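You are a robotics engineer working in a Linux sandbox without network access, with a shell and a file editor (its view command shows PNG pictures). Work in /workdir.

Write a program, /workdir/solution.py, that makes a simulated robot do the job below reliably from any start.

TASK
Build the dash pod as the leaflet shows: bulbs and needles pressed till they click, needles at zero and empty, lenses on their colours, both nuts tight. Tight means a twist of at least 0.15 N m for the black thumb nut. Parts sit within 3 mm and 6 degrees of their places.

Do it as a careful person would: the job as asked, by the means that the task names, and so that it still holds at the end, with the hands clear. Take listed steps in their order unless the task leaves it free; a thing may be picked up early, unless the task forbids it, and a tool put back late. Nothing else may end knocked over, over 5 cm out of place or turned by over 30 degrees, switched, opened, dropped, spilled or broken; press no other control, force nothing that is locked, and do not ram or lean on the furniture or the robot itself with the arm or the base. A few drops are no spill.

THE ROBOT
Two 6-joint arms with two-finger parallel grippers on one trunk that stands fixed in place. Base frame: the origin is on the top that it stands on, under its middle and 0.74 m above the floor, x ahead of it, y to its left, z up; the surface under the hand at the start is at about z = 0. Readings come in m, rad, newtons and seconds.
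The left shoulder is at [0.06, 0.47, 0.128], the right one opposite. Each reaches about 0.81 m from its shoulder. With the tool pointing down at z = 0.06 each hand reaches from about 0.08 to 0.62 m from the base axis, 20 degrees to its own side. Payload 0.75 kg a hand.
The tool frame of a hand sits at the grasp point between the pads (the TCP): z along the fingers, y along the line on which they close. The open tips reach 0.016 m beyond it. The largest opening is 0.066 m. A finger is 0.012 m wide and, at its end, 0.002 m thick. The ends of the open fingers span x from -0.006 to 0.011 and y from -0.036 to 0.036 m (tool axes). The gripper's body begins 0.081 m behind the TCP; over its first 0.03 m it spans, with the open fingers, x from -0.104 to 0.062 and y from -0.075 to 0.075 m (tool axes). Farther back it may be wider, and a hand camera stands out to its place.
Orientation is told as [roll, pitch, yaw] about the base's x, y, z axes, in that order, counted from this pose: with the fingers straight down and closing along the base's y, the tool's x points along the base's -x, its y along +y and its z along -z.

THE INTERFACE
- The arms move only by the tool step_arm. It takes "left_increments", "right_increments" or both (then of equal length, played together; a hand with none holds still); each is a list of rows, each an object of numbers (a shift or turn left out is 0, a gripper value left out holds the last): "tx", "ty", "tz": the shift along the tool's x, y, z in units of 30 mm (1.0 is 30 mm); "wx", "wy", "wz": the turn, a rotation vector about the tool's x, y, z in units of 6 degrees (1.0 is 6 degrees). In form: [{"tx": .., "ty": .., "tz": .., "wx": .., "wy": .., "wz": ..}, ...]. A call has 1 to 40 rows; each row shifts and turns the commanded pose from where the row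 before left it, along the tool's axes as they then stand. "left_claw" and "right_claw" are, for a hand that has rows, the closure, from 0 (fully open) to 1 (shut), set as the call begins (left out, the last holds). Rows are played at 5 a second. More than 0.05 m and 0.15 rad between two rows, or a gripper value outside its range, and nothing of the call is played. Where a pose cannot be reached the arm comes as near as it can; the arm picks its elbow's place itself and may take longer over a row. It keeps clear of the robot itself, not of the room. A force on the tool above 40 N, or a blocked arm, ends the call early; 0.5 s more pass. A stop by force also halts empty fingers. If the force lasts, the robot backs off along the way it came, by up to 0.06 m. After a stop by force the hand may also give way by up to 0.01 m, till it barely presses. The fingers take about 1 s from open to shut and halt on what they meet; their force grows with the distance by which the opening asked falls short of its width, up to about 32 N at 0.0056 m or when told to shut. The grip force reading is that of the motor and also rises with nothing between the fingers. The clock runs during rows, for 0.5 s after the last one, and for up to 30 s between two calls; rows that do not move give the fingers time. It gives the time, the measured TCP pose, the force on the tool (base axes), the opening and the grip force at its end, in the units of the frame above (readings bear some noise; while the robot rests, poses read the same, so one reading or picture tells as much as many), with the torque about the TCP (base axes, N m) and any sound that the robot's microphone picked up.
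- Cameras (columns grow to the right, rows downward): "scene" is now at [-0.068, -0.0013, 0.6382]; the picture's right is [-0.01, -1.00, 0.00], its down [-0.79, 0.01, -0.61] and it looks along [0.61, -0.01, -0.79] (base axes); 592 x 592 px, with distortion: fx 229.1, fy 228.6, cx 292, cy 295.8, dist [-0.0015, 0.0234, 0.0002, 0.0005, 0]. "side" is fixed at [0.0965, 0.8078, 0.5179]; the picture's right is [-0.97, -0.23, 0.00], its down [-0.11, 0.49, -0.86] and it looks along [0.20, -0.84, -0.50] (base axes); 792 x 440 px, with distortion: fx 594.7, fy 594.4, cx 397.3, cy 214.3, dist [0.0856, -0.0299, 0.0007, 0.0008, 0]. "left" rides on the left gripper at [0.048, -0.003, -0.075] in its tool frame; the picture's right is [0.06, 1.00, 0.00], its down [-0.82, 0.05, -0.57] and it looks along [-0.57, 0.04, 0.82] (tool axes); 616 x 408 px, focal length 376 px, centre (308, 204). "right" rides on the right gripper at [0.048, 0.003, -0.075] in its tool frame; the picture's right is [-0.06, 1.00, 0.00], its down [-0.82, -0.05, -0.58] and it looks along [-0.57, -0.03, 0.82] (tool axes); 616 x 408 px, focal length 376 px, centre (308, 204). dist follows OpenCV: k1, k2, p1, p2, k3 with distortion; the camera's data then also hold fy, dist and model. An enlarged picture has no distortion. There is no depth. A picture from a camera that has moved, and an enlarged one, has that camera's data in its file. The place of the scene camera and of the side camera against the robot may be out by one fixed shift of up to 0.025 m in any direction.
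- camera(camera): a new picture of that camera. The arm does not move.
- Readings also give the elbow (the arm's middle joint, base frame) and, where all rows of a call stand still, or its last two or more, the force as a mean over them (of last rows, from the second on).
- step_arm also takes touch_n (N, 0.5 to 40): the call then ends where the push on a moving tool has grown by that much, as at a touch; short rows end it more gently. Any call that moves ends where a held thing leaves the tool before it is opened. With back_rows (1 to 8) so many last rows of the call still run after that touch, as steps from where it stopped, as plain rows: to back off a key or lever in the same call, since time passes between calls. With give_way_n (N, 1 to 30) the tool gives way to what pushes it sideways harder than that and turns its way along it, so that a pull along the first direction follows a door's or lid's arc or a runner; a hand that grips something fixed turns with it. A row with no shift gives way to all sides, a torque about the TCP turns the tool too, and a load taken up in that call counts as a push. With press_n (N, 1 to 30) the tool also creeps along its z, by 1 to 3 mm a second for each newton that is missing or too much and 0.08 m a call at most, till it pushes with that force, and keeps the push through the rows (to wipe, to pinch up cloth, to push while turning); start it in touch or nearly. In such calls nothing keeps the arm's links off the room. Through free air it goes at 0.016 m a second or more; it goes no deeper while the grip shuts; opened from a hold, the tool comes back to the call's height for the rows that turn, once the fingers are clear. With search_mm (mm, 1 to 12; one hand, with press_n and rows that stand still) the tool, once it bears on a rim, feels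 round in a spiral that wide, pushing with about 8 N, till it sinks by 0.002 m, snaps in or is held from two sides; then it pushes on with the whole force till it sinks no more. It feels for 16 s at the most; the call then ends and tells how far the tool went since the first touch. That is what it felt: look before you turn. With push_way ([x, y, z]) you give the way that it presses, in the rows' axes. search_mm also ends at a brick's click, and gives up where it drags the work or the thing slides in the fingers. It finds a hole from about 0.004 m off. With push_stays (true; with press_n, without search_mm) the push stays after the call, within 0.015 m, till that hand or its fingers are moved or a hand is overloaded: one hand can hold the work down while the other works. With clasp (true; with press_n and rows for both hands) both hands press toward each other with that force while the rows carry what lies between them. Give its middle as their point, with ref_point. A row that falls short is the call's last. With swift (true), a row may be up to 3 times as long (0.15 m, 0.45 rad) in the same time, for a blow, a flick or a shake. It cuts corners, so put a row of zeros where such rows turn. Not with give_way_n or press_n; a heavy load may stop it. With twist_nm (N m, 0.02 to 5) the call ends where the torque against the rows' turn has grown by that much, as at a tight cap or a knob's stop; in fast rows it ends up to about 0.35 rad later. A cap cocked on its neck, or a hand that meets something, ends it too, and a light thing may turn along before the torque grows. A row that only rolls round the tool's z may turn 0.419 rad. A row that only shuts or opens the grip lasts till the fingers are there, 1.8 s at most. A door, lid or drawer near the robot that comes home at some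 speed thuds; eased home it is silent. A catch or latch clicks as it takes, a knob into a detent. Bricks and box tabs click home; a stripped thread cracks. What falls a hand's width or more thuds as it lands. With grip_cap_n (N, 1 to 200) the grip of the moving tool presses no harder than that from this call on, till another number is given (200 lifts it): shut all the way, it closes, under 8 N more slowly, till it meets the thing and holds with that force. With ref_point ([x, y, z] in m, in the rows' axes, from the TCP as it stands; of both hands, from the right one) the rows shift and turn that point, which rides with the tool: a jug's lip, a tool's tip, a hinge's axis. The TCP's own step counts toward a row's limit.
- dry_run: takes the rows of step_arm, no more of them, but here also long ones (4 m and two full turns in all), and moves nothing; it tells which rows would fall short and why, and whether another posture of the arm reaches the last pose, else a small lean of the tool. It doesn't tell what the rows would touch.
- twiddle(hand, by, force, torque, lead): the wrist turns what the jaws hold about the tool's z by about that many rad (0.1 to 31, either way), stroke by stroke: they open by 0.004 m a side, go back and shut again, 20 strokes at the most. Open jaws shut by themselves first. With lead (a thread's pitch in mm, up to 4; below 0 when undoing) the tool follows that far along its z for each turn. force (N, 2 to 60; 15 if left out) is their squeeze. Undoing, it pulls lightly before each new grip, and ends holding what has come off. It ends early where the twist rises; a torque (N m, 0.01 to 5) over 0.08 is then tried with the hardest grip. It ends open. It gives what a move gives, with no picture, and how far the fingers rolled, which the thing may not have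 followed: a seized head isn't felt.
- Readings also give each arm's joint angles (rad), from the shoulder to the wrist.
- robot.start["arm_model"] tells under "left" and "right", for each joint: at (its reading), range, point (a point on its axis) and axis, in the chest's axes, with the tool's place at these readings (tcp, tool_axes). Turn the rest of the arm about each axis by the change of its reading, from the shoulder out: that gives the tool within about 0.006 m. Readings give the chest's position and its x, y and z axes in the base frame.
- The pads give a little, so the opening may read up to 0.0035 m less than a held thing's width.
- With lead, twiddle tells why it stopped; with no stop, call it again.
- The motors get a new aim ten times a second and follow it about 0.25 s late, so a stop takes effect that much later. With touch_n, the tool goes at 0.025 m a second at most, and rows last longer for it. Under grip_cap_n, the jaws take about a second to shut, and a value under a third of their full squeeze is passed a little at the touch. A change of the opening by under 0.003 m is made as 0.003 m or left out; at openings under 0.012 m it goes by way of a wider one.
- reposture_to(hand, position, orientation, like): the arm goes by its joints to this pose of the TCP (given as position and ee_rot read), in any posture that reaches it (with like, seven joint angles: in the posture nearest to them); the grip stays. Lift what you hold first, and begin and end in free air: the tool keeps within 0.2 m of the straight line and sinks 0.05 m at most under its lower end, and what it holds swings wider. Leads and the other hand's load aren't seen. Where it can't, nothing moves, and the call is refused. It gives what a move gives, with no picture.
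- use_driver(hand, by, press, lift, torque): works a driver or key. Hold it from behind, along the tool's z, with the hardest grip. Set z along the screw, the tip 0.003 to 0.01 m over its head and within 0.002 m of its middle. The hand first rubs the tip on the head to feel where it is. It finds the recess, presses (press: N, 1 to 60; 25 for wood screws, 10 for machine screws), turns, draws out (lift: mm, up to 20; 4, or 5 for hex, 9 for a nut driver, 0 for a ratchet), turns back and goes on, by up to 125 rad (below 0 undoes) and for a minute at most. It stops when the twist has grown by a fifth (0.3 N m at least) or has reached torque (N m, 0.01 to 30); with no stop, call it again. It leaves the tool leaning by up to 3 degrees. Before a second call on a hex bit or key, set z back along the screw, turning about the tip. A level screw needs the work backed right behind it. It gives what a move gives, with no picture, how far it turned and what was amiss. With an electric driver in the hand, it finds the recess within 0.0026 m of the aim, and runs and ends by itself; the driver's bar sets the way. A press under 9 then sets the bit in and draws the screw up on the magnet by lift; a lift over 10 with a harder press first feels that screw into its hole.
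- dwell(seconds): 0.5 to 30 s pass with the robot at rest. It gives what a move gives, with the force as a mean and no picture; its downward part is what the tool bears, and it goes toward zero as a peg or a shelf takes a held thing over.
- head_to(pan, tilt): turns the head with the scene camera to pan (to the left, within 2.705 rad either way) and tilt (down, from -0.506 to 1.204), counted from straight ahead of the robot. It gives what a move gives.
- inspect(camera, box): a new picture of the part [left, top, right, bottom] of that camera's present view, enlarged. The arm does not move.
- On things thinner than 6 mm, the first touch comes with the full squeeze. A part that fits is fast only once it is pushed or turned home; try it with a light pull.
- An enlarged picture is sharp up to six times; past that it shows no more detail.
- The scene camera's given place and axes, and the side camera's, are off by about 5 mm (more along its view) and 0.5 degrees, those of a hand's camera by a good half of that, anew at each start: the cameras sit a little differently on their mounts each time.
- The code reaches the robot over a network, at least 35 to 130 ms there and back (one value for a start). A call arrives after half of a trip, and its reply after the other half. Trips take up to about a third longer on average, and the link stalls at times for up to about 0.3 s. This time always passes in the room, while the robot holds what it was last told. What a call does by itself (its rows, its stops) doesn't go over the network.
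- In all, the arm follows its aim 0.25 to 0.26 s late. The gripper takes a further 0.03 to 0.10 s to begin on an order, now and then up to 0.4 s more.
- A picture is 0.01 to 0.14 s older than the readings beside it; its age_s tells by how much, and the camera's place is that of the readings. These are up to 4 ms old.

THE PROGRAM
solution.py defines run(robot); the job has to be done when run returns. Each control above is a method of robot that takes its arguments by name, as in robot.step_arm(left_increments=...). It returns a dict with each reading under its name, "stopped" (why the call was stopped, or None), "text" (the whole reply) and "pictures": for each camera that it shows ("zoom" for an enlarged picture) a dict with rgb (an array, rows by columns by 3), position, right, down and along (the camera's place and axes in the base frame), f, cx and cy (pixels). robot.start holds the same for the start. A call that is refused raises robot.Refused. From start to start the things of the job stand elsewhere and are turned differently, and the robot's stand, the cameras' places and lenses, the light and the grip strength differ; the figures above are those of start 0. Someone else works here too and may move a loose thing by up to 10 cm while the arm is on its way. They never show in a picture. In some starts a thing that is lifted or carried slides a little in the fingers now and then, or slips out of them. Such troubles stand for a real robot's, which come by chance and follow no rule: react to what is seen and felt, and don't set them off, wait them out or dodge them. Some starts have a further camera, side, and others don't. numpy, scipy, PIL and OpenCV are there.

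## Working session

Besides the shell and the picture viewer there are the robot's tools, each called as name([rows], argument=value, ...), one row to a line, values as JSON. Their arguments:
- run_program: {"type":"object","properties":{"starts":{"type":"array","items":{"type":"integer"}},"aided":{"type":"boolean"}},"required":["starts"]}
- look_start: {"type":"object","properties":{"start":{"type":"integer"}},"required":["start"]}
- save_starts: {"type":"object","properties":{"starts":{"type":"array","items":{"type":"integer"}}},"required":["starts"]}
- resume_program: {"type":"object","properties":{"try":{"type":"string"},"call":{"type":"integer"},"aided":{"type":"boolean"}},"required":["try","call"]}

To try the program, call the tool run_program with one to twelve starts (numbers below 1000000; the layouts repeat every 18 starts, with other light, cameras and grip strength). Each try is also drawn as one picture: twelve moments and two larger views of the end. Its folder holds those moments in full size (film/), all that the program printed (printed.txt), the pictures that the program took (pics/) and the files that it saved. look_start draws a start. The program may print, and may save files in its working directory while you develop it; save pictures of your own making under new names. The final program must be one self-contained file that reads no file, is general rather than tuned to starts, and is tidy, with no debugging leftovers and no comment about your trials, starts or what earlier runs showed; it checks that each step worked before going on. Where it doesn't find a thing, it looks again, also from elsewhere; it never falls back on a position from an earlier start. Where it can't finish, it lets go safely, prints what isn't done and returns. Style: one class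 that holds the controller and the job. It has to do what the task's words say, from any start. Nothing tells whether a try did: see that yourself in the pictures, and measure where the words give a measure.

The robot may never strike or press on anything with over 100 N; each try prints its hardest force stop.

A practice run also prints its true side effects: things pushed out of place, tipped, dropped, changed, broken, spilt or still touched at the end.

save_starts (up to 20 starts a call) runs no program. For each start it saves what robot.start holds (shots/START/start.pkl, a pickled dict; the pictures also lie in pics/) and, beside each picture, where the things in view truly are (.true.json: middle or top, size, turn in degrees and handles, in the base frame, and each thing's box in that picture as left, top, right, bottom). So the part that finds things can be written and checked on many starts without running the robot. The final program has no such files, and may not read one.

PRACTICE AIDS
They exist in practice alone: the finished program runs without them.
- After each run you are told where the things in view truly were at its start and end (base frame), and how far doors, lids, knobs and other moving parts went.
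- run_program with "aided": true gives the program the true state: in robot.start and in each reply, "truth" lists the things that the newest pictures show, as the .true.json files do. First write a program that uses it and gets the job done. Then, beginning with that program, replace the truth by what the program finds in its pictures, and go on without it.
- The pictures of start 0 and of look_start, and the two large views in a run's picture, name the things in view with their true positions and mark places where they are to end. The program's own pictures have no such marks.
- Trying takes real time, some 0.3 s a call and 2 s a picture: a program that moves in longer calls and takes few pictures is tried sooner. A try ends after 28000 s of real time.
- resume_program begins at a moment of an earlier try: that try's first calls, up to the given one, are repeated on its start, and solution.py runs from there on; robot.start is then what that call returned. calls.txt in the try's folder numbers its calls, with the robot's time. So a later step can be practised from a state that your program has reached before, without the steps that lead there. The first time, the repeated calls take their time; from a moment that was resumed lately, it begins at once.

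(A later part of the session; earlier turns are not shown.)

run_program(starts=[124,125,126,127,128,129,130,131,132,133,134,135], aided=true)

```text
start 124: the program ran to its end; ended at 1697 s after 979 calls; force stops 0; side effects: none; picture: runs/047_start124/film.png
truly, at the start (base frame, m): green lamp lens middle [0.294, 0.193, 0.027], turned -132.0 degrees; blue lamp lens middle [0.303, 0.116, 0.027], turned 20.0 degrees; red lamp lens middle [0.349, 0.289, 0.027], turned 32.0 degrees; orange lamp lens middle [0.315, 0.152, 0.027], turned -90.0 degrees; speedometer middle [0.41, 0.133, 0.027], turned -90.0 degrees; fuel gauge middle [0.37, 0.234, 0.027], turned 163.0 degrees; dash pod cover middle [0.411, -0.298, 0.034], turned -90.0 degrees; dash bulb middle [0.236, 0.309, 0.006], turned 82.0 degrees; dash bulb middle [0.25, 0.205, 0.025], turned -90.0 degrees; dash bulb middle [0.226, 0.134, 0.018], turned -42.0 degrees; dash bulb middle [0.25, 0.125, 0.025], turned -90.0 degrees; dash bulb middle [0.25, 0.085, 0.025], turned -90.0 degrees; long needle middle [0.249, -0.21, 0.017], turned 60.0 degrees; short needle middle [0.244, -0.296, 0.017], turned -140.0 degrees; black thumb nut middle [0.241, -0.38, 0.019], turned 34.0 degrees; black thumb nut middle [0.319, -0.403, 0.019], turned 50.0 degrees
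truly, at the end (base frame, m): green lamp lens middle [0.322, -0.009, 0.041], turned -111.0 degrees; blue lamp lens middle [0.322, -0.043, 0.041], turned 58.0 degrees; red lamp lens middle [0.322, -0.077, 0.041], turned 136.0 degrees; orange lamp lens middle [0.322, -0.111, 0.041], turned 27.0 degrees; speedometer middle [0.376, -0.031, 0.041], turned -89.0 degrees; fuel gauge middle [0.381, -0.113, 0.041], turned -90.0 degrees; dash pod cover middle [0.36, -0.06, 0.06], turned -90.0 degrees; dash bulb middle [0.322, -0.043, 0.039], turned -166.0 degrees; dash bulb middle [0.322, -0.077, 0.039], turned 42.0 degrees; dash bulb middle [0.323, -0.009, 0.039], turned 118.0 degrees; dash bulb middle [0.355, -0.077, 0.039], turned 169.0 degrees; dash bulb middle [0.322, -0.111, 0.039], turned -132.0 degrees; long needle middle [0.37, -0.028, 0.055], turned -89.0 degrees; short needle middle [0.381, -0.106, 0.055], turned -90.0 degrees; black thumb nut middle [0.375, -0.156, 0.072], turned -80.0 degrees; black thumb nut middle [0.376, 0.036, 0.072], turned 83.0 degrees
Trouble: the long needle is not where it was
The dash pod is built.

start 125: the program ran to its end; ended at 1675 s after 1034 calls; force stops 0; side effects: none; picture: runs/047_start125/film.png
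truly, at the start (base frame, m): green lamp lens middle [0.266, 0.253, 0.027], turned -165.0 degrees; blue lamp lens middle [0.191, 0.138, 0.027], turned 32.0 degrees; red lamp lens middle [0.222, 0.36, 0.015], turned -60.0 degrees; orange lamp lens middle [0.215, 0.202, 0.027], turned -90.0 degrees; speedometer middle [0.351, 0.212, 0.027], turned 176.0 degrees; fuel gauge middle [0.409, 0.335, 0.021], turned 73.0 degrees; dash pod cover middle [0.311, -0.248, 0.034], turned -90.0 degrees; dash bulb middle [0.16, 0.372, 0.006], turned 175.0 degrees; dash bulb middle [0.078, 0.306, 0.006], turned -133.0 degrees; dash bulb middle [0.092, 0.157, 0.006], turned -167.0 degrees; dash bulb middle [0.15, 0.175, 0.025], turned -90.0 degrees; dash bulb middle [0.113, 0.114, 0.018], turned 61.0 degrees; long needle middle [0.137, -0.166, 0.017], turned 85.0 degrees; short needle middle [0.174, -0.23, 0.017], turned 81.0 degrees; black thumb nut middle [0.124, -0.274, 0.019], turned -154.0 degrees; black thumb nut middle [0.229, -0.303, 0.019], turned -92.0 degrees
truly, at the end (base frame, m): green lamp lens middle [0.223, 0.04, 0.041], turned -136.0 degrees; blue lamp lens middle [0.222, 0.007, 0.041], turned 97.0 degrees; red lamp lens middle [0.222, -0.028, 0.041], turned -29.0 degrees; orange lamp lens middle [0.222, -0.062, 0.041], turned 32.0 degrees; speedometer middle [0.275, 0.019, 0.041], turned -89.0 degrees; fuel gauge middle [0.281, -0.063, 0.041], turned -90.0 degrees; dash pod cover middle [0.261, -0.011, 0.06], turned -90.0 degrees; dash bulb middle [0.222, -0.028, 0.039], turned -30.0 degrees; dash bulb middle [0.222, 0.006, 0.039], turned 60.0 degrees; dash bulb middle [0.222, -0.062, 0.039], turned 54.0 degrees; dash bulb middle [0.255, -0.028, 0.039],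 turned 75.0 degrees; long needle middle [0.27, 0.022, 0.055], turned -91.0 degrees; short needle middle [0.281, -0.056, 0.055], turned -91.0 degrees; black thumb nut middle [0.275, -0.107, 0.072], turned -36.0 degrees; black thumb nut middle [0.275, 0.085, 0.072], turned -165.0 degrees
Trouble: the bulb has slid in the hand
Trouble: the fuel gauge sits askew in the hand
Trouble: the long needle is not where it was
The dash pod is built.

start 126: the program ran to its end; ended at 1864 s after 1107 calls; force stops 1, the hardest at 40 N; side effects: none; picture: runs/047_start126/film.png
truly, at the start (base frame, m): green lamp lens middle [0.337, 0.254, 0.027], turned -94.0 degrees; blue lamp lens middle [0.315, 0.15, 0.027], turned -90.0 degrees; red lamp lens middle [0.383, 0.328, 0.027], turned 93.0 degrees; orange lamp lens middle [0.315, 0.202, 0.027], turned -90.0 degrees; speedometer middle [0.41, 0.183, 0.027], turned -90.0 degrees; fuel gauge middle [0.457, 0.352, 0.023], turned -56.0 degrees; dash pod cover middle [0.411, -0.248, 0.034], turned -90.0 degrees; dash bulb middle [0.275, 0.292, 0.018], turned 176.0 degrees; dash bulb middle [0.196, 0.265, 0.012], turned 180.0 degrees; dash bulb middle [0.25, 0.215, 0.025], turned -90.0 degrees; dash bulb middle [0.223, 0.147, 0.018], turned 2.0 degrees; dash bulb middle [0.216, 0.093, 0.018], turned 51.0 degrees; long needle middle [0.236, -0.131, 0.017], turned 52.0 degrees; short needle middle [0.255, -0.231, 0.017], turned -90.0 degrees; black thumb nut middle [0.25, -0.285, 0.019], turned -90.0 degrees; black thumb nut middle [0.301, -0.282, 0.019], turned 83.0 degrees
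truly, at the end (base frame, m): green lamp lens middle [0.322, 0.041, 0.041], turned -17.0 degrees; blue lamp lens middle [0.322, 0.007, 0.041], turned -17.0 degrees; red lamp lens middle [0.322, -0.027, 0.041], turned 132.0 degrees; orange lamp lens middle [0.322, -0.061, 0.041], turned 80.0 degrees; speedometer middle [0.375, 0.019, 0.041], turned -91.0 degrees; fuel gauge middle [0.381, -0.063, 0.041], turned -90.0 degrees; dash pod cover middle [0.36, -0.011, 0.06], turned -90.0 degrees; dash bulb middle [0.355, -0.027, 0.039], turned 164.0 degrees; dash bulb middle [0.322, 0.007, 0.039], turned -135.0 degrees; dash bulb middle [0.322, -0.061, 0.039], turned -179.0 degrees; dash bulb middle [0.322, 0.041, 0.039], turned -137.0 degrees; dash bulb middle [0.322, -0.027, 0.039], turned -159.0 degrees; long needle middle [0.369, 0.022, 0.055], turned -90.0 degrees; short needle middle [0.381, -0.056, 0.055], turned -89.0 degrees; black thumb nut middle [0.375, -0.106, 0.072], turned -161.0 degrees; black thumb nut middle [0.375, 0.086, 0.072], turned -143.0 degrees
Trouble: the bulb does not go into its seat
Trouble: the right arm was stopped: stopped in row 25 (right hand): the force on the tool passed its limit at 40 N (the readings are from after the stop); the commanded pose is now the measured one
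The dash pod is built.

start 127: the program ran to its end; ended at 1658 s after 937 calls; force stops 0; side effects: none; picture: runs/047_start127/film.png
truly, at the start (base frame, m): green lamp lens middle [0.326, 0.201, 0.027], turned -123.0 degrees; blue lamp lens middle [0.315, 0.1, 0.027], turned -90.0 degrees; red lamp lens middle [0.328, 0.308, 0.015], turned -135.0 degrees; orange lamp lens middle [0.315, 0.152, 0.027], turned -90.0 degrees; speedometer middle [0.44, 0.111, 0.027], turned -140.0 degrees; fuel gauge middle [0.405, 0.311, 0.021], turned -109.0 degrees; dash pod cover middle [0.411, -0.298, 0.034], turned -90.0 degrees; dash bulb middle [0.19, 0.235, 0.006], turned 162.0 degrees; dash bulb middle [0.224, 0.218, 0.018], turned -82.0 degrees; dash bulb middle [0.22, 0.155, 0.018], turned 167.0 degrees; dash bulb middle [0.194, 0.12, 0.006], turned 147.0 degrees; dash bulb middle [0.235, 0.066, 0.018], turned -105.0 degrees; long needle middle [0.217, -0.179, 0.017], turned 139.0 degrees; short needle middle [0.251, -0.283, 0.017], turned -177.0 degrees; black thumb nut middle [0.251, -0.397, 0.019], turned 119.0 degrees; black thumb nut middle [0.326, -0.4, 0.019], turned -128.0 degrees
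truly, at the end (base frame, m): green lamp lens middle [0.322, -0.009, 0.041], turned -35.0 degrees; blue lamp lens middle [0.322, -0.044, 0.041], turned -57.0 degrees; red lamp lens middle [0.322, -0.078, 0.041], turned -32.0 degrees; orange lamp lens middle [0.322, -0.111, 0.041], turned 8.0 degrees; speedometer middle [0.375, -0.032, 0.041], turned -90.0 degrees; fuel gauge middle [0.381, -0.114, 0.041], turned -90.0 degrees; dash pod cover middle [0.361, -0.061, 0.06], turned -90.0 degrees; dash bulb middle [0.322, -0.112, 0.039], turned 134.0 degrees; dash bulb middle [0.322, -0.078, 0.039], turned -165.0 degrees; dash bulb middle [0.355, -0.078, 0.039], turned -93.0 degrees; dash bulb middle [0.322, -0.01, 0.039], turned 165.0 degrees; dash bulb middle [0.322, -0.044, 0.039], turned 149.0 degrees; long needle middle [0.369, -0.029, 0.055], turned -90.0 degrees; short needle middle [0.381, -0.107, 0.055], turned -90.0 degrees; black thumb nut middle [0.375, -0.157, 0.072], turned 23.0 degrees; black thumb nut middle [0.375, 0.035, 0.072], turned 111.0 degrees
The dash pod is built.

start 128: the program ran to its end; ended at 1699 s after 1010 calls; force stops 0; side effects: none; picture: runs/047_start128/film.png
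truly, at the start (base frame, m): green lamp lens middle [0.361, 0.221, 0.027], turned 21.0 degrees; blue lamp lens middle [0.295, 0.082, 0.027], turned -2.0 degrees; red lamp lens middle [0.29, 0.251, 0.027], turned -5.0 degrees; orange lamp lens middle [0.33, 0.178, 0.027], turned -50.0 degrees; speedometer middle [0.426, 0.112, 0.027], turned 89.0 degrees; fuel gauge middle [0.446, 0.194, 0.027], turned -134.0 degrees; dash pod cover middle [0.411, -0.298, 0.034], turned -90.0 degrees; dash bulb middle [0.246, 0.277, 0.018], turned 8.0 degrees; dash bulb middle [0.229, 0.205, 0.018], turned 13.0 degrees; dash bulb middle [0.213, 0.13, 0.018], turned 27.0 degrees; dash bulb middle [0.145, 0.2, 0.006], turned -34.0 degrees; dash bulb middle [0.236, 0.043, 0.018], turned 123.0 degrees; long needle middle [0.211, -0.144, 0.017], turned -142.0 degrees; short needle middle [0.26, -0.225, 0.017], turned -48.0 degrees; black thumb nut middle [0.228, -0.321, 0.019], turned 35.0 degrees; black thumb nut middle [0.321, -0.301, 0.019], turned -50.0 degrees
truly, at the end (base frame, m): green lamp lens middle [0.323, -0.009, 0.041], turned 34.0 degrees; blue lamp lens middle [0.323, -0.044, 0.041], turned 122.0 degrees; red lamp lens middle [0.322, -0.077, 0.041], turned 116.0 degrees; orange lamp lens middle [0.323, -0.111, 0.041], turned 49.0 degrees; speedometer middle [0.376, -0.032, 0.041], turned -90.0 degrees; fuel gauge middle [0.381, -0.114, 0.041], turned -90.0 degrees; dash pod cover middle [0.36, -0.061, 0.06], turned -90.0 degrees; dash bulb middle [0.323, -0.043, 0.039], turned -167.0 degrees; dash bulb middle [0.323, -0.009, 0.039], turned -136.0 degrees; dash bulb middle [0.355, -0.078, 0.039], turned 165.0 degrees; dash bulb middle [0.322, -0.111, 0.039],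 turned 44.0 degrees; dash bulb middle [0.322, -0.077, 0.039], turned -180.0 degrees; long needle middle [0.37, -0.029, 0.055], turned -91.0 degrees; short needle middle [0.381, -0.107, 0.055], turned -90.0 degrees; black thumb nut middle [0.375, -0.157, 0.072], turned -76.0 degrees; black thumb nut middle [0.376, 0.035, 0.072], turned -6.0 degrees
Trouble: the fuel gauge does not go into its seat
The dash pod is built.

start 129: the program ran to its end; ended at 1884 s after 1118 calls; force stops 0; side effects: none; picture: runs/047_start129/film.png
truly, at the start (base frame, m): green lamp lens middle [0.345, 0.353, 0.027], turned -5.0 degrees; blue lamp lens middle [0.311, 0.24, 0.027], turned 27.0 degrees; red lamp lens middle [0.307, 0.466, 0.01], turned 2.0 degrees; orange lamp lens middle [0.315, 0.302, 0.027], turned -90.0 degrees; speedometer middle [0.41, 0.283, 0.027], turned -90.0 degrees; fuel gauge middle [0.403, 0.436, 0.027], turned -60.0 degrees; dash pod cover middle [0.447, -0.243, 0.031], turned 4.0 degrees; dash bulb middle [0.256, 0.428, 0.018], turned -86.0 degrees; dash bulb middle [0.201, 0.314, 0.006], turned -154.0 degrees; dash bulb middle [0.215, 0.265, 0.018], turned 45.0 degrees; dash bulb middle [0.25, 0.275, 0.025], turned -90.0 degrees; dash bulb middle [0.224, 0.207, 0.018], turned -23.0 degrees; long needle middle [0.171, 0.017, 0.005], turned -56.0 degrees; short needle middle [0.255, -0.069, 0.017], turned -150.0 degrees; black thumb nut middle [0.255, -0.205, 0.019], turned 11.0 degrees; black thumb nut middle [0.309, -0.183, 0.019], turned -175.0 degrees
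truly, at the end (base frame, m): green lamp lens middle [0.323, 0.141, 0.041], turned -95.0 degrees; blue lamp lens middle [0.323, 0.107, 0.041], turned 75.0 degrees; red lamp lens middle [0.322, 0.073, 0.041], turned 120.0 degrees; orange lamp lens middle [0.322, 0.039, 0.041], turned 42.0 degrees; speedometer middle [0.375, 0.119, 0.041], turned -90.0 degrees; fuel gauge middle [0.381, 0.036, 0.041], turned -90.0 degrees; dash pod cover middle [0.361, 0.09, 0.06], turned -90.0 degrees; dash bulb middle [0.322, 0.107, 0.039], turned -165.0 degrees; dash bulb middle [0.322, 0.141, 0.039], turned -61.0 degrees; dash bulb middle [0.322, 0.073, 0.039], turned 165.0 degrees; dash bulb middle [0.322, 0.039, 0.039], turned 51.0 degrees; dash bulb middle [0.355, 0.073, 0.039], turned 75.0 degrees; long needle middle [0.369, 0.122, 0.055], turned -90.0 degrees; short needle middle [0.381, 0.044, 0.055], turned -90.0 degrees; black thumb nut middle [0.375, -0.006, 0.072], turned 124.0 degrees; black thumb nut middle [0.375, 0.186, 0.072], turned -179.0 degrees
Trouble: the short needle is not where it was
Trouble: the right arm was stopped: stopped in row 6 (right hand): the held thing left the tool; the commanded pose is now the measured one
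The dash pod is built.

start 130: the program ran to its end; ended at 1750 s after 987 calls; force stops 0; side effects: none; picture: runs/047_start130/film.png
truly, at the start (base frame, m): green lamp lens middle [0.33, 0.313, 0.027], turned 5.0 degrees; blue lamp lens middle [0.315, 0.2, 0.027], turned -90.0 degrees; red lamp lens middle [0.368, 0.413, 0.01], turned 1.0 degrees; orange lamp lens middle [0.315, 0.252, 0.027], turned -90.0 degrees; speedometer middle [0.41, 0.233, 0.027], turned -90.0 degrees; fuel gauge middle [0.448, 0.31, 0.027], turned 88.0 degrees; dash pod cover middle [0.411, -0.198, 0.034], turned -90.0 degrees; dash bulb middle [0.249, 0.383, 0.018], turned 1.0 degrees; dash bulb middle [0.219, 0.318, 0.018], turned 15.0 degrees; dash bulb middle [0.278, 0.248, 0.018], turned -123.0 degrees; dash bulb middle [0.214, 0.267, 0.018], turned 51.0 degrees; dash bulb middle [0.213, 0.181, 0.018], turned -2.0 degrees; long needle middle [0.249, -0.124, 0.017], turned -90.0 degrees; short needle middle [0.286, -0.166, 0.017], turned -90.0 degrees; black thumb nut middle [0.259, -0.282, 0.019], turned 44.0 degrees; black thumb nut middle [0.305, -0.299, 0.019], turned -37.0 degrees
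truly, at the end (base frame, m): green lamp lens middle [0.322, 0.09, 0.041], turned -150.0 degrees; blue lamp lens middle [0.322, 0.056, 0.041], turned -42.0 degrees; red lamp lens middle [0.322, 0.023, 0.041], turned -135.0 degrees; orange lamp lens middle [0.322, -0.011, 0.041], turned 22.0 degrees; speedometer middle [0.374, 0.069, 0.041], turned -90.0 degrees; fuel gauge middle [0.381, -0.013, 0.041], turned -90.0 degrees; dash pod cover middle [0.36, 0.039, 0.06], turned -90.0 degrees; dash bulb middle [0.322, 0.056, 0.039], turned 17.0 degrees; dash bulb middle [0.322, 0.091, 0.039], turned -135.0 degrees; dash bulb middle [0.355, 0.023, 0.039], turned 175.0 degrees; dash bulb middle [0.322, -0.011, 0.039], turned 58.0 degrees; dash bulb middle [0.322, 0.023, 0.039], turned 45.0 degrees; long needle middle [0.368, 0.072, 0.055], turned -86.0 degrees; short needle middle [0.381, -0.006, 0.055], turned -92.0 degrees; black thumb nut middle [0.375, -0.056, 0.072], turned -87.0 degrees; black thumb nut middle [0.375, 0.136, 0.072], turned -132.0 degrees
Trouble: the bulb is not where it was
Trouble: the green lens sits askew in the hand
The dash pod is built.

start 131: the program ran to its end; ended at 1770 s after 1050 calls; force stops 0; side effects: none; picture: runs/047_start131/film.png
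truly, at the start (base frame, m): green lamp lens middle [0.326, 0.342, 0.027], turned -165.0 degrees; blue lamp lens middle [0.258, 0.214, 0.027], turned -136.0 degrees; red lamp lens middle [0.298, 0.421, 0.01], turned -4.0 degrees; orange lamp lens middle [0.249, 0.276, 0.027], turned 51.0 degrees; speedometer middle [0.343, 0.231, 0.027], turned -172.0 degrees; fuel gauge middle [0.384, 0.362, 0.027], turned -37.0 degrees; dash pod cover middle [0.398, -0.276, 0.032], turned 176.0 degrees; dash bulb middle [0.217, 0.406, 0.006], turned -127.0 degrees; dash bulb middle [0.199, 0.363, 0.018], turned -89.0 degrees; dash bulb middle [0.167, 0.271, 0.018], turned -67.0 degrees; dash bulb middle [0.2, 0.225, 0.025], turned -90.0 degrees; dash bulb middle [0.168, 0.159, 0.018], turned 28.0 degrees; long needle middle [0.171, -0.088, 0.017], turned 118.0 degrees; short needle middle [0.216, -0.113, 0.017], turned -111.0 degrees; black thumb nut middle [0.202, -0.204, 0.019], turned -130.0 degrees; black thumb nut middle [0.255, -0.255, 0.019], turned -90.0 degrees
truly, at the end (base frame, m): green lamp lens middle [0.273, 0.09, 0.041], turned -173.0 degrees; blue lamp lens middle [0.273, 0.056, 0.041], turned -89.0 degrees; red lamp lens middle [0.273, 0.022, 0.041], turned -60.0 degrees; orange lamp lens middle [0.273, -0.011, 0.041], turned 147.0 degrees; speedometer middle [0.325, 0.069, 0.041], turned -90.0 degrees; fuel gauge middle [0.331, -0.013, 0.041], turned -90.0 degrees; dash pod cover middle [0.31, 0.04, 0.06], turned -90.0 degrees; dash bulb middle [0.305, 0.022, 0.039], turned 178.0 degrees; dash bulb middle [0.272, -0.012, 0.039], turned 124.0 degrees; dash bulb middle [0.272, 0.022, 0.039], turned -166.0 degrees; long needle middle [0.32, 0.072, 0.055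], turned -90.0 degrees; short needle middle [0.331, -0.006, 0.055], turned -90.0 degrees; black thumb nut middle [0.326, 0.135, 0.072], turned -19.0 degrees; black thumb nut middle [0.325, -0.057, 0.072], turned 168.0 degrees
Trouble: the cover is not where it was
Trouble: the cover sits askew in the hand
The dash pod is built.

start 132: the program ran to its end; ended at 1618 s after 955 calls; force stops 0; side effects: none; picture: runs/047_start132/film.png
truly, at the start (base frame, m): green lamp lens middle [0.383, 0.31, 0.027], turned 115.0 degrees; blue lamp lens middle [0.315, 0.2, 0.027], turned -90.0 degrees; red lamp lens middle [0.374, 0.363, 0.027], turned 79.0 degrees; orange lamp lens middle [0.315, 0.252, 0.027], turned -90.0 degrees; speedometer middle [0.421, 0.23, 0.027], turned -36.0 degrees; fuel gauge middle [0.437, 0.316, 0.027], turned 104.0 degrees; dash pod cover middle [0.411, -0.198, 0.034], turned -90.0 degrees; dash bulb middle [0.263, 0.376, 0.018], turned 1.0 degrees; dash bulb middle [0.25, 0.305, 0.025], turned -90.0 degrees; dash bulb middle [0.22, 0.285, 0.018], turned -87.0 degrees; dash bulb middle [0.25, 0.225, 0.025], turned -90.0 degrees; dash bulb middle [0.273, 0.153, 0.018], turned 10.0 degrees; long needle middle [0.255, -0.098, 0.017], turned -177.0 degrees; short needle middle [0.255, -0.181, 0.017], turned -90.0 degrees; black thumb nut middle [0.265, -0.233, 0.019], turned -69.0 degrees; black thumb nut middle [0.31, -0.227, 0.019], turned 77.0 degrees
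truly, at the end (base frame, m): green lamp lens middle [0.323, 0.09, 0.041], turned 168.0 degrees; blue lamp lens middle [0.322, 0.057, 0.041], turned -19.0 degrees; red lamp lens middle [0.322, 0.022, 0.041], turned 138.0 degrees; orange lamp lens middle [0.322, -0.012, 0.041], turned 3.0 degrees; speedometer middle [0.375, 0.069, 0.041], turned -90.0 degrees; fuel gauge middle [0.381, -0.014, 0.041], turned -90.0 degrees; dash pod cover middle [0.36, 0.039, 0.06], turned -90.0 degrees; dash bulb middle [0.323, 0.057, 0.039], turned -179.0 degrees; dash bulb middle [0.356, 0.022, 0.039], turned 57.0 degrees; dash bulb middle [0.323, 0.023, 0.039], turned 179.0 degrees; dash bulb middle [0.322, -0.011, 0.039], turned 19.0 degrees; dash bulb middle [0.323, 0.091, 0.039], turned -165.0 degrees; long needle middle [0.37, 0.072, 0.055], turned -90.0 degrees; short needle middle [0.381, -0.007, 0.055], turned -90.0 degrees; black thumb nut middle [0.375, -0.057, 0.072], turned -160.0 degrees; black thumb nut middle [0.376, 0.135, 0.072], turned -168.0 degrees
Trouble: the red lens is not where it was
The dash pod is built.

start 133: the program ran to its end; ended at 1798 s after 1020 calls; force stops 0; side effects: none; picture: runs/047_start133/film.png
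truly, at the start (base frame, m): green lamp lens middle [0.424, 0.26, 0.027], turned -6.0 degrees; blue lamp lens middle [0.315, 0.15, 0.027], turned -90.0 degrees; red lamp lens middle [0.417, 0.334, 0.027], turned -154.0 degrees; orange lamp lens middle [0.314, 0.231, 0.027], turned 79.0 degrees; speedometer middle [0.41, 0.183, 0.027], turned -90.0 degrees; fuel gauge middle [0.291, 0.337, 0.027], turned -97.0 degrees; dash pod cover middle [0.411, -0.248, 0.034], turned -90.0 degrees; dash bulb middle [0.25, 0.295, 0.025], turned -90.0 degrees; dash bulb middle [0.25, 0.255, 0.025], turned -90.0 degrees; dash bulb middle [0.25, 0.215, 0.025], turned -90.0 degrees; dash bulb middle [0.227, 0.161, 0.018], turned 8.0 degrees; dash bulb middle [0.25, 0.135, 0.025], turned -90.0 degrees; long needle middle [0.251, -0.147, 0.017], turned -171.0 degrees; short needle middle [0.288, -0.247, 0.017], turned 139.0 degrees; black thumb nut middle [0.191, -0.266, 0.012], turned 88.0 degrees; black thumb nut middle [0.321, -0.339, 0.019], turned -111.0 degrees
truly, at the end (base frame, m): green lamp lens middle [0.322, 0.041, 0.041], turned 35.0 degrees; blue lamp lens middle [0.322, 0.007, 0.041], turned -21.0 degrees; red lamp lens middle [0.322, -0.027, 0.041], turned -124.0 degrees; orange lamp lens middle [0.322, -0.061, 0.041], turned 174.0 degrees; speedometer middle [0.375, 0.02, 0.041], turned -89.0 degrees; fuel gauge middle [0.381, -0.062, 0.041], turned -90.0 degrees; dash pod cover middle [0.36, -0.009, 0.06], turned -90.0 degrees; dash bulb middle [0.322, 0.007, 0.039], turned 30.0 degrees; dash bulb middle [0.322, -0.061, 0.039], turned 77.0 degrees; dash bulb middle [0.355, -0.027, 0.039], turned 33.0 degrees; dash bulb middle [0.322, 0.041, 0.039], turned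 -169.0 degrees; dash bulb middle [0.322, -0.027, 0.039], turned 16.0 degrees; long needle middle [0.369, 0.022, 0.055], turned -89.0 degrees; short needle middle [0.381, -0.055, 0.055], turned -90.0 degrees; black thumb nut middle [0.375, -0.106, 0.072], turned 167.0 degrees; black thumb nut middle [0.374, 0.086, 0.072], turned 7.0 degrees
The dash pod is built.

start 134: the program ran to its end; ended at 1542 s after 912 calls; force stops 0; side effects: none; picture: runs/047_start134/film.png
truly, at the start (base frame, m): green lamp lens middle [0.334, 0.289, 0.027], turned 158.0 degrees; blue lamp lens middle [0.315, 0.2, 0.027], turned -90.0 degrees; red lamp lens middle [0.33, 0.405, 0.015], turned 127.0 degrees; orange lamp lens middle [0.315, 0.252, 0.027], turned -90.0 degrees; speedometer middle [0.446, 0.212, 0.027], turned 149.0 degrees; fuel gauge middle [0.427, 0.378, 0.027], turned 178.0 degrees; dash pod cover middle [0.411, -0.198, 0.034], turned -90.0 degrees; dash bulb middle [0.242, 0.381, 0.018], turned 22.0 degrees; dash bulb middle [0.25, 0.305, 0.025], turned -90.0 degrees; dash bulb middle [0.224, 0.268, 0.018], turned 13.0 degrees; dash bulb middle [0.25, 0.225, 0.025], turned -90.0 degrees; dash bulb middle [0.213, 0.174, 0.018], turned 4.0 degrees; long needle middle [0.249, -0.124, 0.017], turned -90.0 degrees; short needle middle [0.255, -0.181, 0.017], turned -90.0 degrees; black thumb nut middle [0.216, -0.289, 0.019], turned 162.0 degrees; black thumb nut middle [0.318, -0.282, 0.019], turned 174.0 degrees
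truly, at the end (base frame, m): green lamp lens middle [0.323, 0.091, 0.041], turned -41.0 degrees; blue lamp lens middle [0.322, 0.058, 0.041], turned 145.0 degrees; red lamp lens middle [0.322, 0.024, 0.041], turned 164.0 degrees; orange lamp lens middle [0.322, -0.01, 0.041], turned -6.0 degrees; speedometer middle [0.376, 0.069, 0.041], turned -90.0 degrees; fuel gauge middle [0.382, -0.012, 0.041], turned -90.0 degrees; dash pod cover middle [0.36, 0.04, 0.06], turned -90.0 degrees; dash bulb middle [0.323, 0.023, 0.039], turned -180.0 degrees; dash bulb middle [0.356, 0.023, 0.039], turned 45.0 degrees; dash bulb middle [0.323, 0.091, 0.039], turned 165.0 degrees; dash bulb middle [0.322, -0.011, 0.039], turned 164.0 degrees; dash bulb middle [0.323, 0.057, 0.039], turned 179.0 degrees; long needle middle [0.37, 0.072, 0.055], turned -90.0 degrees; short needle middle [0.382, -0.005, 0.055], turned -90.0 degrees; black thumb nut middle [0.375, -0.056, 0.072], turned 89.0 degrees; black thumb nut middle [0.376, 0.136, 0.072], turned 169.0 degrees
The dash pod is built.

start 135: the program ran to its end; ended at 1757 s after 1028 calls; force stops 0; side effects: none; picture: runs/047_start135/film.png
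truly, at the start (base frame, m): green lamp lens middle [0.265, 0.251, 0.027], turned 66.0 degrees; blue lamp lens middle [0.215, 0.15, 0.027], turned -90.0 degrees; red lamp lens middle [0.287, 0.312, 0.027], turned -104.0 degrees; orange lamp lens middle [0.215, 0.202, 0.027], turned -90.0 degrees; speedometer middle [0.291, 0.162, 0.027], turned -134.0 degrees; fuel gauge middle [0.361, 0.341, 0.027], turned 135.0 degrees; dash pod cover middle [0.311, -0.248, 0.034], turned -90.0 degrees; dash bulb middle [0.103, 0.336, 0.006], turned 8.0 degrees; dash bulb middle [0.12, 0.236, 0.018], turned 54.0 degrees; dash bulb middle [0.175, 0.185, 0.018], turned 55.0 degrees; dash bulb middle [0.099, 0.173, 0.006], turned 155.0 degrees; dash bulb middle [0.15, 0.135, 0.025], turned -90.0 degrees; long needle middle [0.149, -0.174, 0.017], turned -90.0 degrees; short needle middle [0.189, -0.199, 0.017], turned 95.0 degrees; black thumb nut middle [0.139, -0.346, 0.019], turned 180.0 degrees; black thumb nut middle [0.207, -0.269, 0.019], turned 9.0 degrees
truly, at the end (base frame, m): green lamp lens middle [0.222, 0.041, 0.041], turned 128.0 degrees; blue lamp lens middle [0.222, 0.006, 0.041], turned -15.0 degrees; red lamp lens middle [0.223, -0.027, 0.041], turned -95.0 degrees; orange lamp lens middle [0.222, -0.062, 0.041], turned 165.0 degrees; speedometer middle [0.275, 0.019, 0.041], turned -90.0 degrees; fuel gauge middle [0.281, -0.063, 0.041], turned -89.0 degrees; dash pod cover middle [0.26, -0.01, 0.06], turned -90.0 degrees; dash bulb middle [0.222, 0.041, 0.039], turned -1.0 degrees; dash bulb middle [0.255, -0.027, 0.039], turned 165.0 degrees; dash bulb middle [0.222, -0.027, 0.039], turned 180.0 degrees; dash bulb middle [0.222, 0.007, 0.039], turned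 14.0 degrees; dash bulb middle [0.222, -0.061, 0.039], turned 98.0 degrees; long needle middle [0.269, 0.022, 0.055], turned -90.0 degrees; short needle middle [0.281, -0.056, 0.055], turned -89.0 degrees; black thumb nut middle [0.275, -0.106, 0.072], turned -118.0 degrees; black thumb nut middle [0.275, 0.086, 0.072], turned -72.0 degrees
Trouble: the bulb sits askew in the hand
The dash pod is built.
```

```bash
cd /workdir; grep -h EXC runs/047_*/log.txt | head; for s in 125 131; do grep "seat #[0-9]* bulb" runs/047_start$s/log.txt | sed 's/  */ /g; s/moved.*at/at/' | cut -c1-120; done; echo; grep -v "look\|settle\|found\|slide\|twist" runs/047_start130/log.txt | grep -B14 "DONE long" | sed 's/  */ /g; s/\[ /[/g; s/ \]/]/g' | cut -c1-165; echo; grep -v "look\|settle\|found\|slide" runs/047_start126/log.txt | grep -B6 -A12 "TROUBLE the right" | sed 's/  */ /g; s/\[ /[/g; s/ \]/]/g' | cut -c1-150
```

```text
202 seat #23 bulb s0.86 l0.83 c0.79 [109, 104] at [-27. -50.8 28.5] err [-0. 0.2 0.7] tilt 0/0 yaw 0/54.0
233 seat #24 bulb s0.84 l0.85 c0.76 [104, 96] at [-27.2 -50.9 27.2] err [ 0.1 -0. 0.3] tilt 1/0 yaw 0/54.0
310 seat #34 bulb s0.86 l0.82 c0.82 [111, 92] at [ 6. -17.4 28.5] err [ 0.1 -0.3 0.7] tilt 1/0 yaw 0/75.0
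342 seat #35 bulb s0.78 l0.71 c0.76 [105, 94] at [ 6. -17. 27.1] err [ 0. -0. 0.3] tilt 0/0 yaw -0/75.0
401 seat #42 bulb s0.80 l0.83 c0.66 [106, 105] at [-27. -17.4 28.1] err [-0. -0.3 0.3] tilt 0/0 yaw 0/-30.0
434 seat #43 bulb s0.88 l0.86 c0.69 [105, 92] at [-27. -16.9 27.1] err [ 0.1 -0. 0.3] tilt 1/0 yaw -0/-30.0
501 seat #50 bulb s0.82 l0.76 c0.74 [111, 108] at [-26.9 16.7 28.2] err [ 0. -0.3 0.4] tilt 0/0 yaw 1/59.0
536 seat #51 bulb s0.85 l0.86 c0.73 [106, 96] at [-26.8 17. 27. ] err [-0.1 -0. 0.2] tilt 2/0 yaw -0/60.0
599 seat #56 bulb s0.34 l0.34 c-0.71 [105] at [-27.4 50.3 26.2] err [-0.3 33.5 -0.6] tilt 1/0 yaw -0/60.0 BAD
662 seat #75 bulb s0.84 l0.80 c0.74 [105, 101] at [-27.1 51. 27. ] err [ 0. -0. 0.2] tilt 1/0 yaw -0/16.0
207 seat #24 bulb s0.80 l0.83 c0.78 [112, 105] at [-26.8 -50.7 28.3] err [0. 0.3 0.5] tilt 1/0 yaw 1/124.0
240 seat #25 bulb s0.75 l0.81 c0.77 [106, 95] at [-26.6 -50.9 27.4] err [0. 0. 0.6] tilt 2/0 yaw -0/124.0
305 seat #32 bulb s0.76 l0.76 c0.75 [114, 107] at [ 6.2 -17.2 28.5] err [ 0.2 -0.2 0.7] tilt 0/0 yaw -0/179.0
349 seat #33 bulb s0.77 l0.84 c0.79 [105, 92] at [ 6.4 -17.1 27.1] err [-0.1 0. 0.3] tilt 2/0 yaw -0/179.0
427 seat #43 bulb s0.74 l0.73 c0.67 [114, 102] at [-27. -17.3 28.2] err [ 0.2 -0.3 0.4] tilt 1/0 yaw -0/-165.0
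466 seat #44 bulb s0.75 l0.79 c0.75 [106, 97] at [-26.8 -17.1 27.2] err [-0. -0. 0.4] tilt 1/0 yaw 0/-165.0
547 seat #53 bulb s0.74 l0.71 c0.75 [112, 97] at [-26.9 16.7 28.6] err [0.1 0.7 0.8] tilt 0/0 yaw -0/-20.0
578 seat #54 bulb s0.76 l0.73 c0.79 [105, 98] at [-26.8 17. 27.4] err [0.1 0. 0.6] tilt 1/0 yaw 0/-20.0
697 seat #67 bulb s0.67 l0.73 c0.82 [111, 101] at [-26.8 50.8 28.5] err [0.1 0.7 0.7] tilt 1/0 yaw 0/60.0
731 seat #68 bulb s0.84 l0.87 c0.81 [105, 99] at [-26.8 51. 27.2] err [-0.1 -0. 0.4] tilt 1/0 yaw -0/60.0

1108 grasp long needle left lean -20 cost 5.1 
1119 refit #140 long needle s0.69 l0.58 c0.92 [180, 163] moved [0.1 -0.1 -0.1 0.1 0.2 -0.1] at [-95.3 -169.6 12.3] err [-1.2 1.3 0.2] tilt 1/0 yaw 135/-90.0
1126 refit #141 long needle s0.59 l0.59 c0.88 [10, 176] moved [0.3 -0.3 -0.3 1. 1.9 -0.5] at [-95.3 -169.9 11.7] err [-1. 1. -0.1] tilt 2/0 yaw 134/-90.0
1142 closed [1.13 -0.89 -0.44 0.07 -0.19 0.3] w 12.0 F [0.39 -0.67 2.55]
1145 grip #142 long needle s0.50 l0.53 c0.78 [16, 114] moved [0.1 -0.2 0.1 0. 0. -0.] at [-94.4 -169.3 39.8] err [-1.1 1.6 0.1] tilt 2/0 yaw 134/-90.0
1150 grip #143 long needle s0.48 l0.48 c0.74 [0, 114] moved [0. -0. 0. -0.4 -0.2 -0.5] at [26.6 26.6 77.3] err [-1.2 1.6 0.2] tilt 1/2 yaw 134/-89.0
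1153 grip #144 long needle s0.47 l0.47 c0.80 [0, 114] moved [-0. -0. -0. 0.6 0.4 0.] at [25.6 25.3 63.1] err [-1.2 1.2 0.2] tilt 1/1 yaw 135/-89.0
1158 peck [-0.08 0.16 -1.77 -0.01 0.14 0.09] [0. 0. 0.] [0. 0. 0.] [0.6 -0.9 3.3]
1158 grip #145 long needle s0.69 l0.69 c0.88 [0, 116] moved [1.9 -3.3 -3.7 -2. -2. 1.7] at [28.4 22.6 48.4] err [0.1 -1.5 -3.1] tilt 3/2 yaw 137/-89.0 BAD
1163 pushed 3 [0.63 -1.35 -1.17 -0.11 -0.38 0.02] w 12.0 F [-2.8 2. 0.7]
1164 pushed 7 [0.39 -1.33 -1.69 -0.1 -0.19 -0.05] w 12.0 F [6. -7.1 7.9]
1166 REPLY {'heard': 'snap'}
1166 pushed 11 [0.3 -0.93 -3.72 0.1 -0.18 -0.2] w 11.8 F [4.7 -7.5 8.9]
1176 seat #146 long needle s0.72 l0.60 c0.77 [178, 169] moved [-0.6 0.2 -0.1 -0.4 -0.4 3.1] at [25.8 26.5 50.] err [-1.5 1.1 -0.1] tilt 1/0 yaw 138/-87.0
1176 DONE long needle [-0.57 0.2 -0.12 -0.42 -0.39 3.08] real 1485 cpu 197

1622 closed [-0.86 -0.5 -0.65 -0.04 0.12 0.19] w 22.4 F [-0.32 -1.17 3.84]
1625 grip #173 nut s0.56 l0.55 c0.90 [59, 87] moved [-0.2 0.1 -0.3 -0. 0. -0.] at [-102. -275.6 40.2] err [0.1 0.4 0.2] tilt 0/0 yaw -16/-90.0
1634 grip #174 nut s0.50 l0.59 c0.90 [51, 87] moved [-0.1 -0. -0.1 -0. 0. -0.] at [25.2 -96.6 97.2] err [0.2 0.4 0.2] tilt 0/0 yaw -150/136.0
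1636 grip #175 nut s0.48 l0.54 c0.96 [52, 87] moved [-0.1 -0. -0.1 -0.1 0.1 -0.] at [25. -96. 81.7] err [0. -0. -0.3] tilt 0/0 yaw -150/136.0
1643 pushed 3 [-0.34 -0.4 1.28 0.22 -0.19 0.34] w 22.4 F [-3.1 -3.1 7.7]
1648 REPLY {'stopped': 'stopped in row 25 (right hand): the force on the tool passed its limit at 40 N (the readings are from after the stop); the com
1649 TROUBLE the right arm was stopped: stopped in row 25 (right hand): the force on the tool passed its limit at 40 N (the readings are from after th
1653 station [25.77 -160.4 12.] [0. -0. 1.] False
1677 seat #176 nut s0.14 l0.14 c-0.04 [144] moved [-0.4 -0. -1.4 -0. -0.1 -0.] at [25.6 -96. 63.9] err [0.6 68. 51.9] tilt 0/0 yaw -0/11.0 BAD
1677 ===== nut
1677 grasp nut right lean 0 cost 2.5 
1685 refit #178 nut s0.62 l0.43 c0.85 [144, 132] moved [-0.5 0.5 0.7 -0.4 -0.1 1.] at [24.7 -164.2 13.1] err [-0.4 -0.2 1.1] tilt 1/0 yaw 16/11.0
1689 refit #179 nut s0.56 l0.47 c0.94 [100, 133] moved [0.1 0. -0. -0. 0. -0.] at [24.8 -164.2 13.1] err [-0.3 -0.1 1.1] tilt 1/0 yaw 15/11.0
1695 closed [0.67 0.68 -0.67 -0.19 0.08 0.1] w 22.7 F [1.41 1.51 3.66]
1698 grip #180 nut s0.48 l0.43 c0.88 [33, 87] moved [0. 0. 0. -0. -0. 0.] at [25.5 -163.1 42.1] err [-0.5 0. 1.1] tilt 1/0 yaw 15/11.0
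1707 grip #181 nut s0.40 l0.56 c0.92 [44, 87] moved [-0.2 -0.1 -0.2 0.2 -0.2 -0.] at [26.3 -96.1 100.9] err [0.2 0.9 0.9] tilt 1/1 yaw -150/-154.0
1709 grip #182 nut s0.40 l0.54 c0.95 [45, 87] moved [-0.1 -0. -0.1 0.1 -0.2 0.] at [26.1 -95.3 82.1] err [0.1 0.7 1.1] tilt 0/1 yaw -150/-154.0
1713 pushed 3 [-0.36 0.44 0.71 0.19 -0.16 0.02] w 22.7 F [0.4 0.9 6.9]
1721 sunk 1.06128421401759 [4.6 4.6 -6.]
```

```bash
cd /workdir; f(){ echo "== $1"; grep -v "look\|settle\|found\|slide\|twist" runs/047_start$1/log.txt | grep -B$3 "TROUBLE $2" | sed 's/  */ /g; s/\[ /[/g; s/ \]/]/g' | cut -c1-160; }; f 126 "the bulb does" 33 | sed -n '1,10p;32,34p'; f 128 "the fuel" 33 | sed -n '1,12p;32,34p'; f 125 "the fuel" 5; f 130 "the green" 5; f 131 "the cover sits" 6; f 135 "the bulb" 3;  f 125 "the bulb has" 6
```

```text
== 126
339 grasp bulb left lean 38 cost 11.9 
350 refit #34 bulb s0.85 l0.88 c0.87 [182, 96] moved [0.1 0.3 -0.2 0. 0. 0.1] at [-129.8 91.8 17.8] err [0.2 0.3 -0.2] tilt 90/90 yaw -78/51.0
354 refit #35 bulb s0.85 l0.90 c0.80 [166, 102] moved [-0.1 -0.1 -0. 0.2 0.1 0.3] at [-129.9 91.7 17.7] err [0.1 0.3 -0.2] tilt 90/90 yaw -70/51.0
360 closed [-2.17 -0.61 -0.08 -0.19 -0.17 -0.46] w 10.1 F [-1.53 0.05 4.95]
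362 grip #36 bulb s0.63 l1.00 c0.77 [69, 47] moved [-0.1 0.7 -0.4 14.1 3.5 4.5] at [-132.3 93.3 43.3] err [-0. 1.1 -1.6] tilt 75/90 yaw -74/-156.0
372 grip #37 bulb s0.71 l0.71 c0.88 [0, 27] moved [0.2 -0. 0. -0. 0.8 0.] at [-27.8 -17.7 58.5] err [1.3 0.2 0.7] tilt 1/15 yaw -165/-167.0
375 grip #38 bulb s0.74 l0.74 c0.89 [0, 27] moved [0. -0. 0. -0. 0.2 -0.] at [-27. -17.4 41.8] err [2.1 0.6 1.] tilt 0/15 yaw -165/-166.0
384 peck [-0.23 1.48 -7.77 0.32 0.62 0.] [0.31 0. 0.] [0. 0. 0.] [-0.3 -2.3 13.1]
386 grip #39 bulb s0.73 l0.73 c0.88 [0, 27] moved [-0. 0. 0. -0. 0.2 -0.] at [-26.2 -19.8 41.5] err [1.7 0.3 0.7] tilt 1/14 yaw -165/-167.0
454 grip #50 bulb s0.62 l0.62 c0.91 [0, 29] moved [-0. -0. 0. 0. -0. 0.] at [-28. -16. 40.7] err [1.9 0.1 0.9] tilt 0/15 yaw -165/-166.0
458 peck [-3.41 -2.61 -7.76 0.41 0.49 0.12] [-0.87 1.39 -0.8] [3.53 2.27 0.] [-2.1 5.2 7.7]
459 grip #51 bulb s0.69 l0.69 c0.91 [0, 29] moved [0. -0. 0. 0. 0.1 -0.] at [-27.1 -16.5 39.6] err [1.9 0.5 0.8] tilt 0/15 yaw -165/-166.0
== 128
774 grasp fuel gauge left lean -30 cost 4.1 
783 refit #88 fuel gauge s0.77 l0.60 c0.73 [338, 257] moved [-0.3 -0. 0.2 0.1 0.2 -0.] at [97.7 255.9 12.4] err [0. -0.2 0.2] tilt 2/0 yaw -134/-134.0
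790 refit #89 fuel gauge s0.66 l0.56 c0.65 [282, 295] moved [-0.1 0.1 0. 0.6 -0.5 0.6] at [97.7 256.2 12.4] err [-0.1 -0.1 0.2] tilt 1/0 yaw -134/-134.0
808 closed [0.25 -0.57 0.1 -0.09 0.15 0.47] w 38.2 F [0.72 -0.11 3.6]
810 grip #90 fuel gauge s0.62 l0.53 c0.70 [226, 243] moved [0.1 0. 0.1 0.6 -0.4 -0.] at [97.6 256.8 40.3] err [-0.3 0.4 0.1] tilt 1/0 yaw -133/-134.0
816 grip #91 fuel gauge s0.66 l0.66 c0.82 [0, 243] moved [0.2 -0.3 -0.1 0.5 -0.1 -0.1] at [30.4 -50.8 59.] err [-0.6 -0. 0.8] tilt 0/1 yaw -90/-90.0
820 grip #92 fuel gauge s0.74 l0.74 c0.80 [0, 242] moved [-0.1 -0.3 -0.2 0.2 -0.6 -6.6] at [31.2 -50.8 43.9] err [-0.3 0. -0.3] tilt 1/1 yaw -97/-90.0
833 peck [-0.47 1.64 -7.47 0.28 0.1 -0.22] [-0.11 -0.64 3.08] [0. 0. 0.] [3. -5.5 7.]
835 grip #93 fuel gauge s0.73 l0.73 c0.72 [0, 241] moved [0.1 -0. -0. 0.1 -0.4 -0.1] at [32. -50.5 40.8] err [-0. -0.4 0.6] tilt 1/2 yaw -90/-83.0
840 peck [-0.94 -0.75 -7.23 0.05 0.12 -0.15] [-0.3 0.02 3.08] [0. 0. 0.] [-1. 2. 4.7]
842 grip #94 fuel gauge s0.74 l0.74 c0.71 [0, 241] moved [0. 0. -0. 0.3 -0.3 -0.1] at [31.2 -49.7 37.3] err [0.2 -0.8 -0.] tilt 0/1 yaw -90/-83.0
912 grip #104 fuel gauge s0.74 l0.74 c0.75 [0, 241] moved [0. 0. -0. 0.2 -0.3 -0.1] at [31.1 -47.5 35.5] err [0.2 -0.7 0.2] tilt 1/1 yaw -90/-82.0
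917 peck [3.58 -3.8 -7.72 0.33 0.16 -0.4] [-1.46 0.26 2.28] [-2.68 3.24 0.] [-1.9 5.3 5.8]
918 grip #105 fuel gauge s0.77 l0.77 c0.74 [0, 241] moved [0. 0. -0. 0.2 -0.3 -0.] at [29.5 -49.1 37.] err [-0.4 -0.2 -0.2] tilt 0/1 yaw -90/-83.0
== 125
849 grasp fuel gauge left lean -20 cost 3.9 
856 refit #104 fuel gauge s0.80 l0.79 c0.81 [308, 315] moved [0.1 0.4 -0. 0. -0. -0.1] at [152.3 342.2 7.6] err [0.3 0.1 -0.4] tilt 23/22 yaw 66/73.0
861 refit #105 fuel gauge s0.74 l0.67 c0.54 [308, 311] moved [0.3 0.1 -0.1 0.2 -0.3 -0.] at [152.7 342.4 7.5] err [0.7 0.2 -0.5] tilt 23/22 yaw 66/73.0
870 closed [0.14 0.62 -0.95 0.18 -0.16 -0.09] w 38.4 F [1.31 -0.67 2.63]
873 grip #106 fuel gauge s0.38 l0.31 c0.00 [255, 271] moved [-1.4 -0.1 -5.4 1.2 -11.5 -2.9] at [153.9 343.5 30.2] err [0.3 -1.3 4.4] tilt 12/16 yaw 62/74.0 BAD
873 TROUBLE the fuel gauge sits askew in the hand
== 130
804 peck [-0.32 0.56 -6.13 0.24 -0.01 0.18] [-0.59 -0.12 0.] [0. 0. 0.] [1.2 0.2 10.7]
806 grip #98 green lens s0.54 l0.37 c0.97 [31, 59] moved [-0. -0. -0. 0.3 -0.1 -0.] at [-26.8 51. 37.1] err [0.2 -0.2 -0.7] tilt 1/1 yaw 60/40.0
812 peck [-0.39 0.6 -2.14 -0.08 -0.16 -0.03] [-0.72 0.1 0.] [0. 0. 0.] [2.1 -0.8 4.]
815 pushed 3 [0.14 0.18 -0.54 0.13 -0.12 -0.16] w 19.5 F [-1.9 2.3 8.9]
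816 grip #99 green lens s0.24 l0.14 c0.95 [21, 58] moved [0. 0.1 0. -0.1 0.1 0.] at [-26.7 51. 26.8] err [-0.7 0. 0.1] tilt 0/0 yaw 60/40.0
816 TROUBLE the green lens sits askew in the hand
== 131
1177 ===== cover
1177 grasp cover right lean 20 cost 4.7 
1189 refit #129 cover s0.48 l0.39 c0.75 [498, 146] moved [-0.5 0.3 0.5 0.1 0.2 -0.2] at [97.4 -302.5 11.] err [-0.1 0.4 -0.4] tilt 7/6 yaw -94/176.0
1197 refit #130 cover s0.56 l0.68 c0.79 [451, 170] moved [-0.1 0.3 0.2 0.3 -0. 0.1] at [97.3 -302. 11.2] err [-0.2 0.7 -0.2] tilt 7/6 yaw -94/176.0
1206 closed [-0.68 -0.38 -0.73 -0.1 0.07 -0.02] w 5.3 F [-2.56 -1.58 2.77]
1208 grip #131 cover s0.45 l0.19 c0.77 [434, 97] moved [0.1 -0.1 0.3 0.1 -0. -0.1] at [96.4 -303.2 39.3] err [-0. 0.6 -0.1] tilt 7/7 yaw -94/176.0
1208 TROUBLE the cover sits askew in the hand
== 135
652 pushed 7 [-0.01 0.31 0.73 0.08 -0.04 -0.29] w 10.1 F [0.9 -1.3 10.5]
654 pushed 11 [-0. 0.35 0.66 -0.06 -0.01 -0.15] w 10.1 F [0.8 -1.2 14.8]
655 grip #73 bulb s0.32 l0.32 c-0.48 [0, 57] moved [0. 0. 0. 0. 0.1 -0.] at [-26.8 51.2 28.3] err [0.2 0.3 -0.5] tilt 0/0 yaw 165/119.0
655 TROUBLE the bulb sits askew in the hand
== 125
536 grasp bulb left lean 38 cost 10.0 
546 refit #52 bulb s0.78 l0.91 c0.94 [213, 102] moved [0.2 0.2 -0.5 -1.2 -0.3 -0.3] at [-155.2 155.2 5.6] err [-0. 0. -0.4] tilt 90/90 yaw 87/-167.0
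549 refit #53 bulb s0.80 l0.88 c0.89 [184, 101] moved [0. -0.1 0. 0.2 0. 0.] at [-155.2 155.1 5.5] err [0. -0. -0.4] tilt 90/90 yaw -75/-167.0
563 closed [-1.25 0.15 0.53 0.02 0.41 -0.21] w 10.2 F [0.08 -0.83 4.3]
565 grip #54 bulb s0.73 l0.83 c0.88 [126, 41] moved [0. 0.1 -0. 0.2 0. -0.] at [-159.4 157.5 34.8] err [0. 0.4 -0.] tilt 89/90 yaw -67/-169.0
572 grip #55 bulb s0.82 l0.77 c0.77 [53, 41] moved [0. 0. -0.1 0.3 -0.3 0.] at [-27.5 50.9 57.4] err [0.5 -0.1 0.6] tilt 0/0 yaw 44/-121.0
572 TROUBLE the bulb has slid in the hand
```

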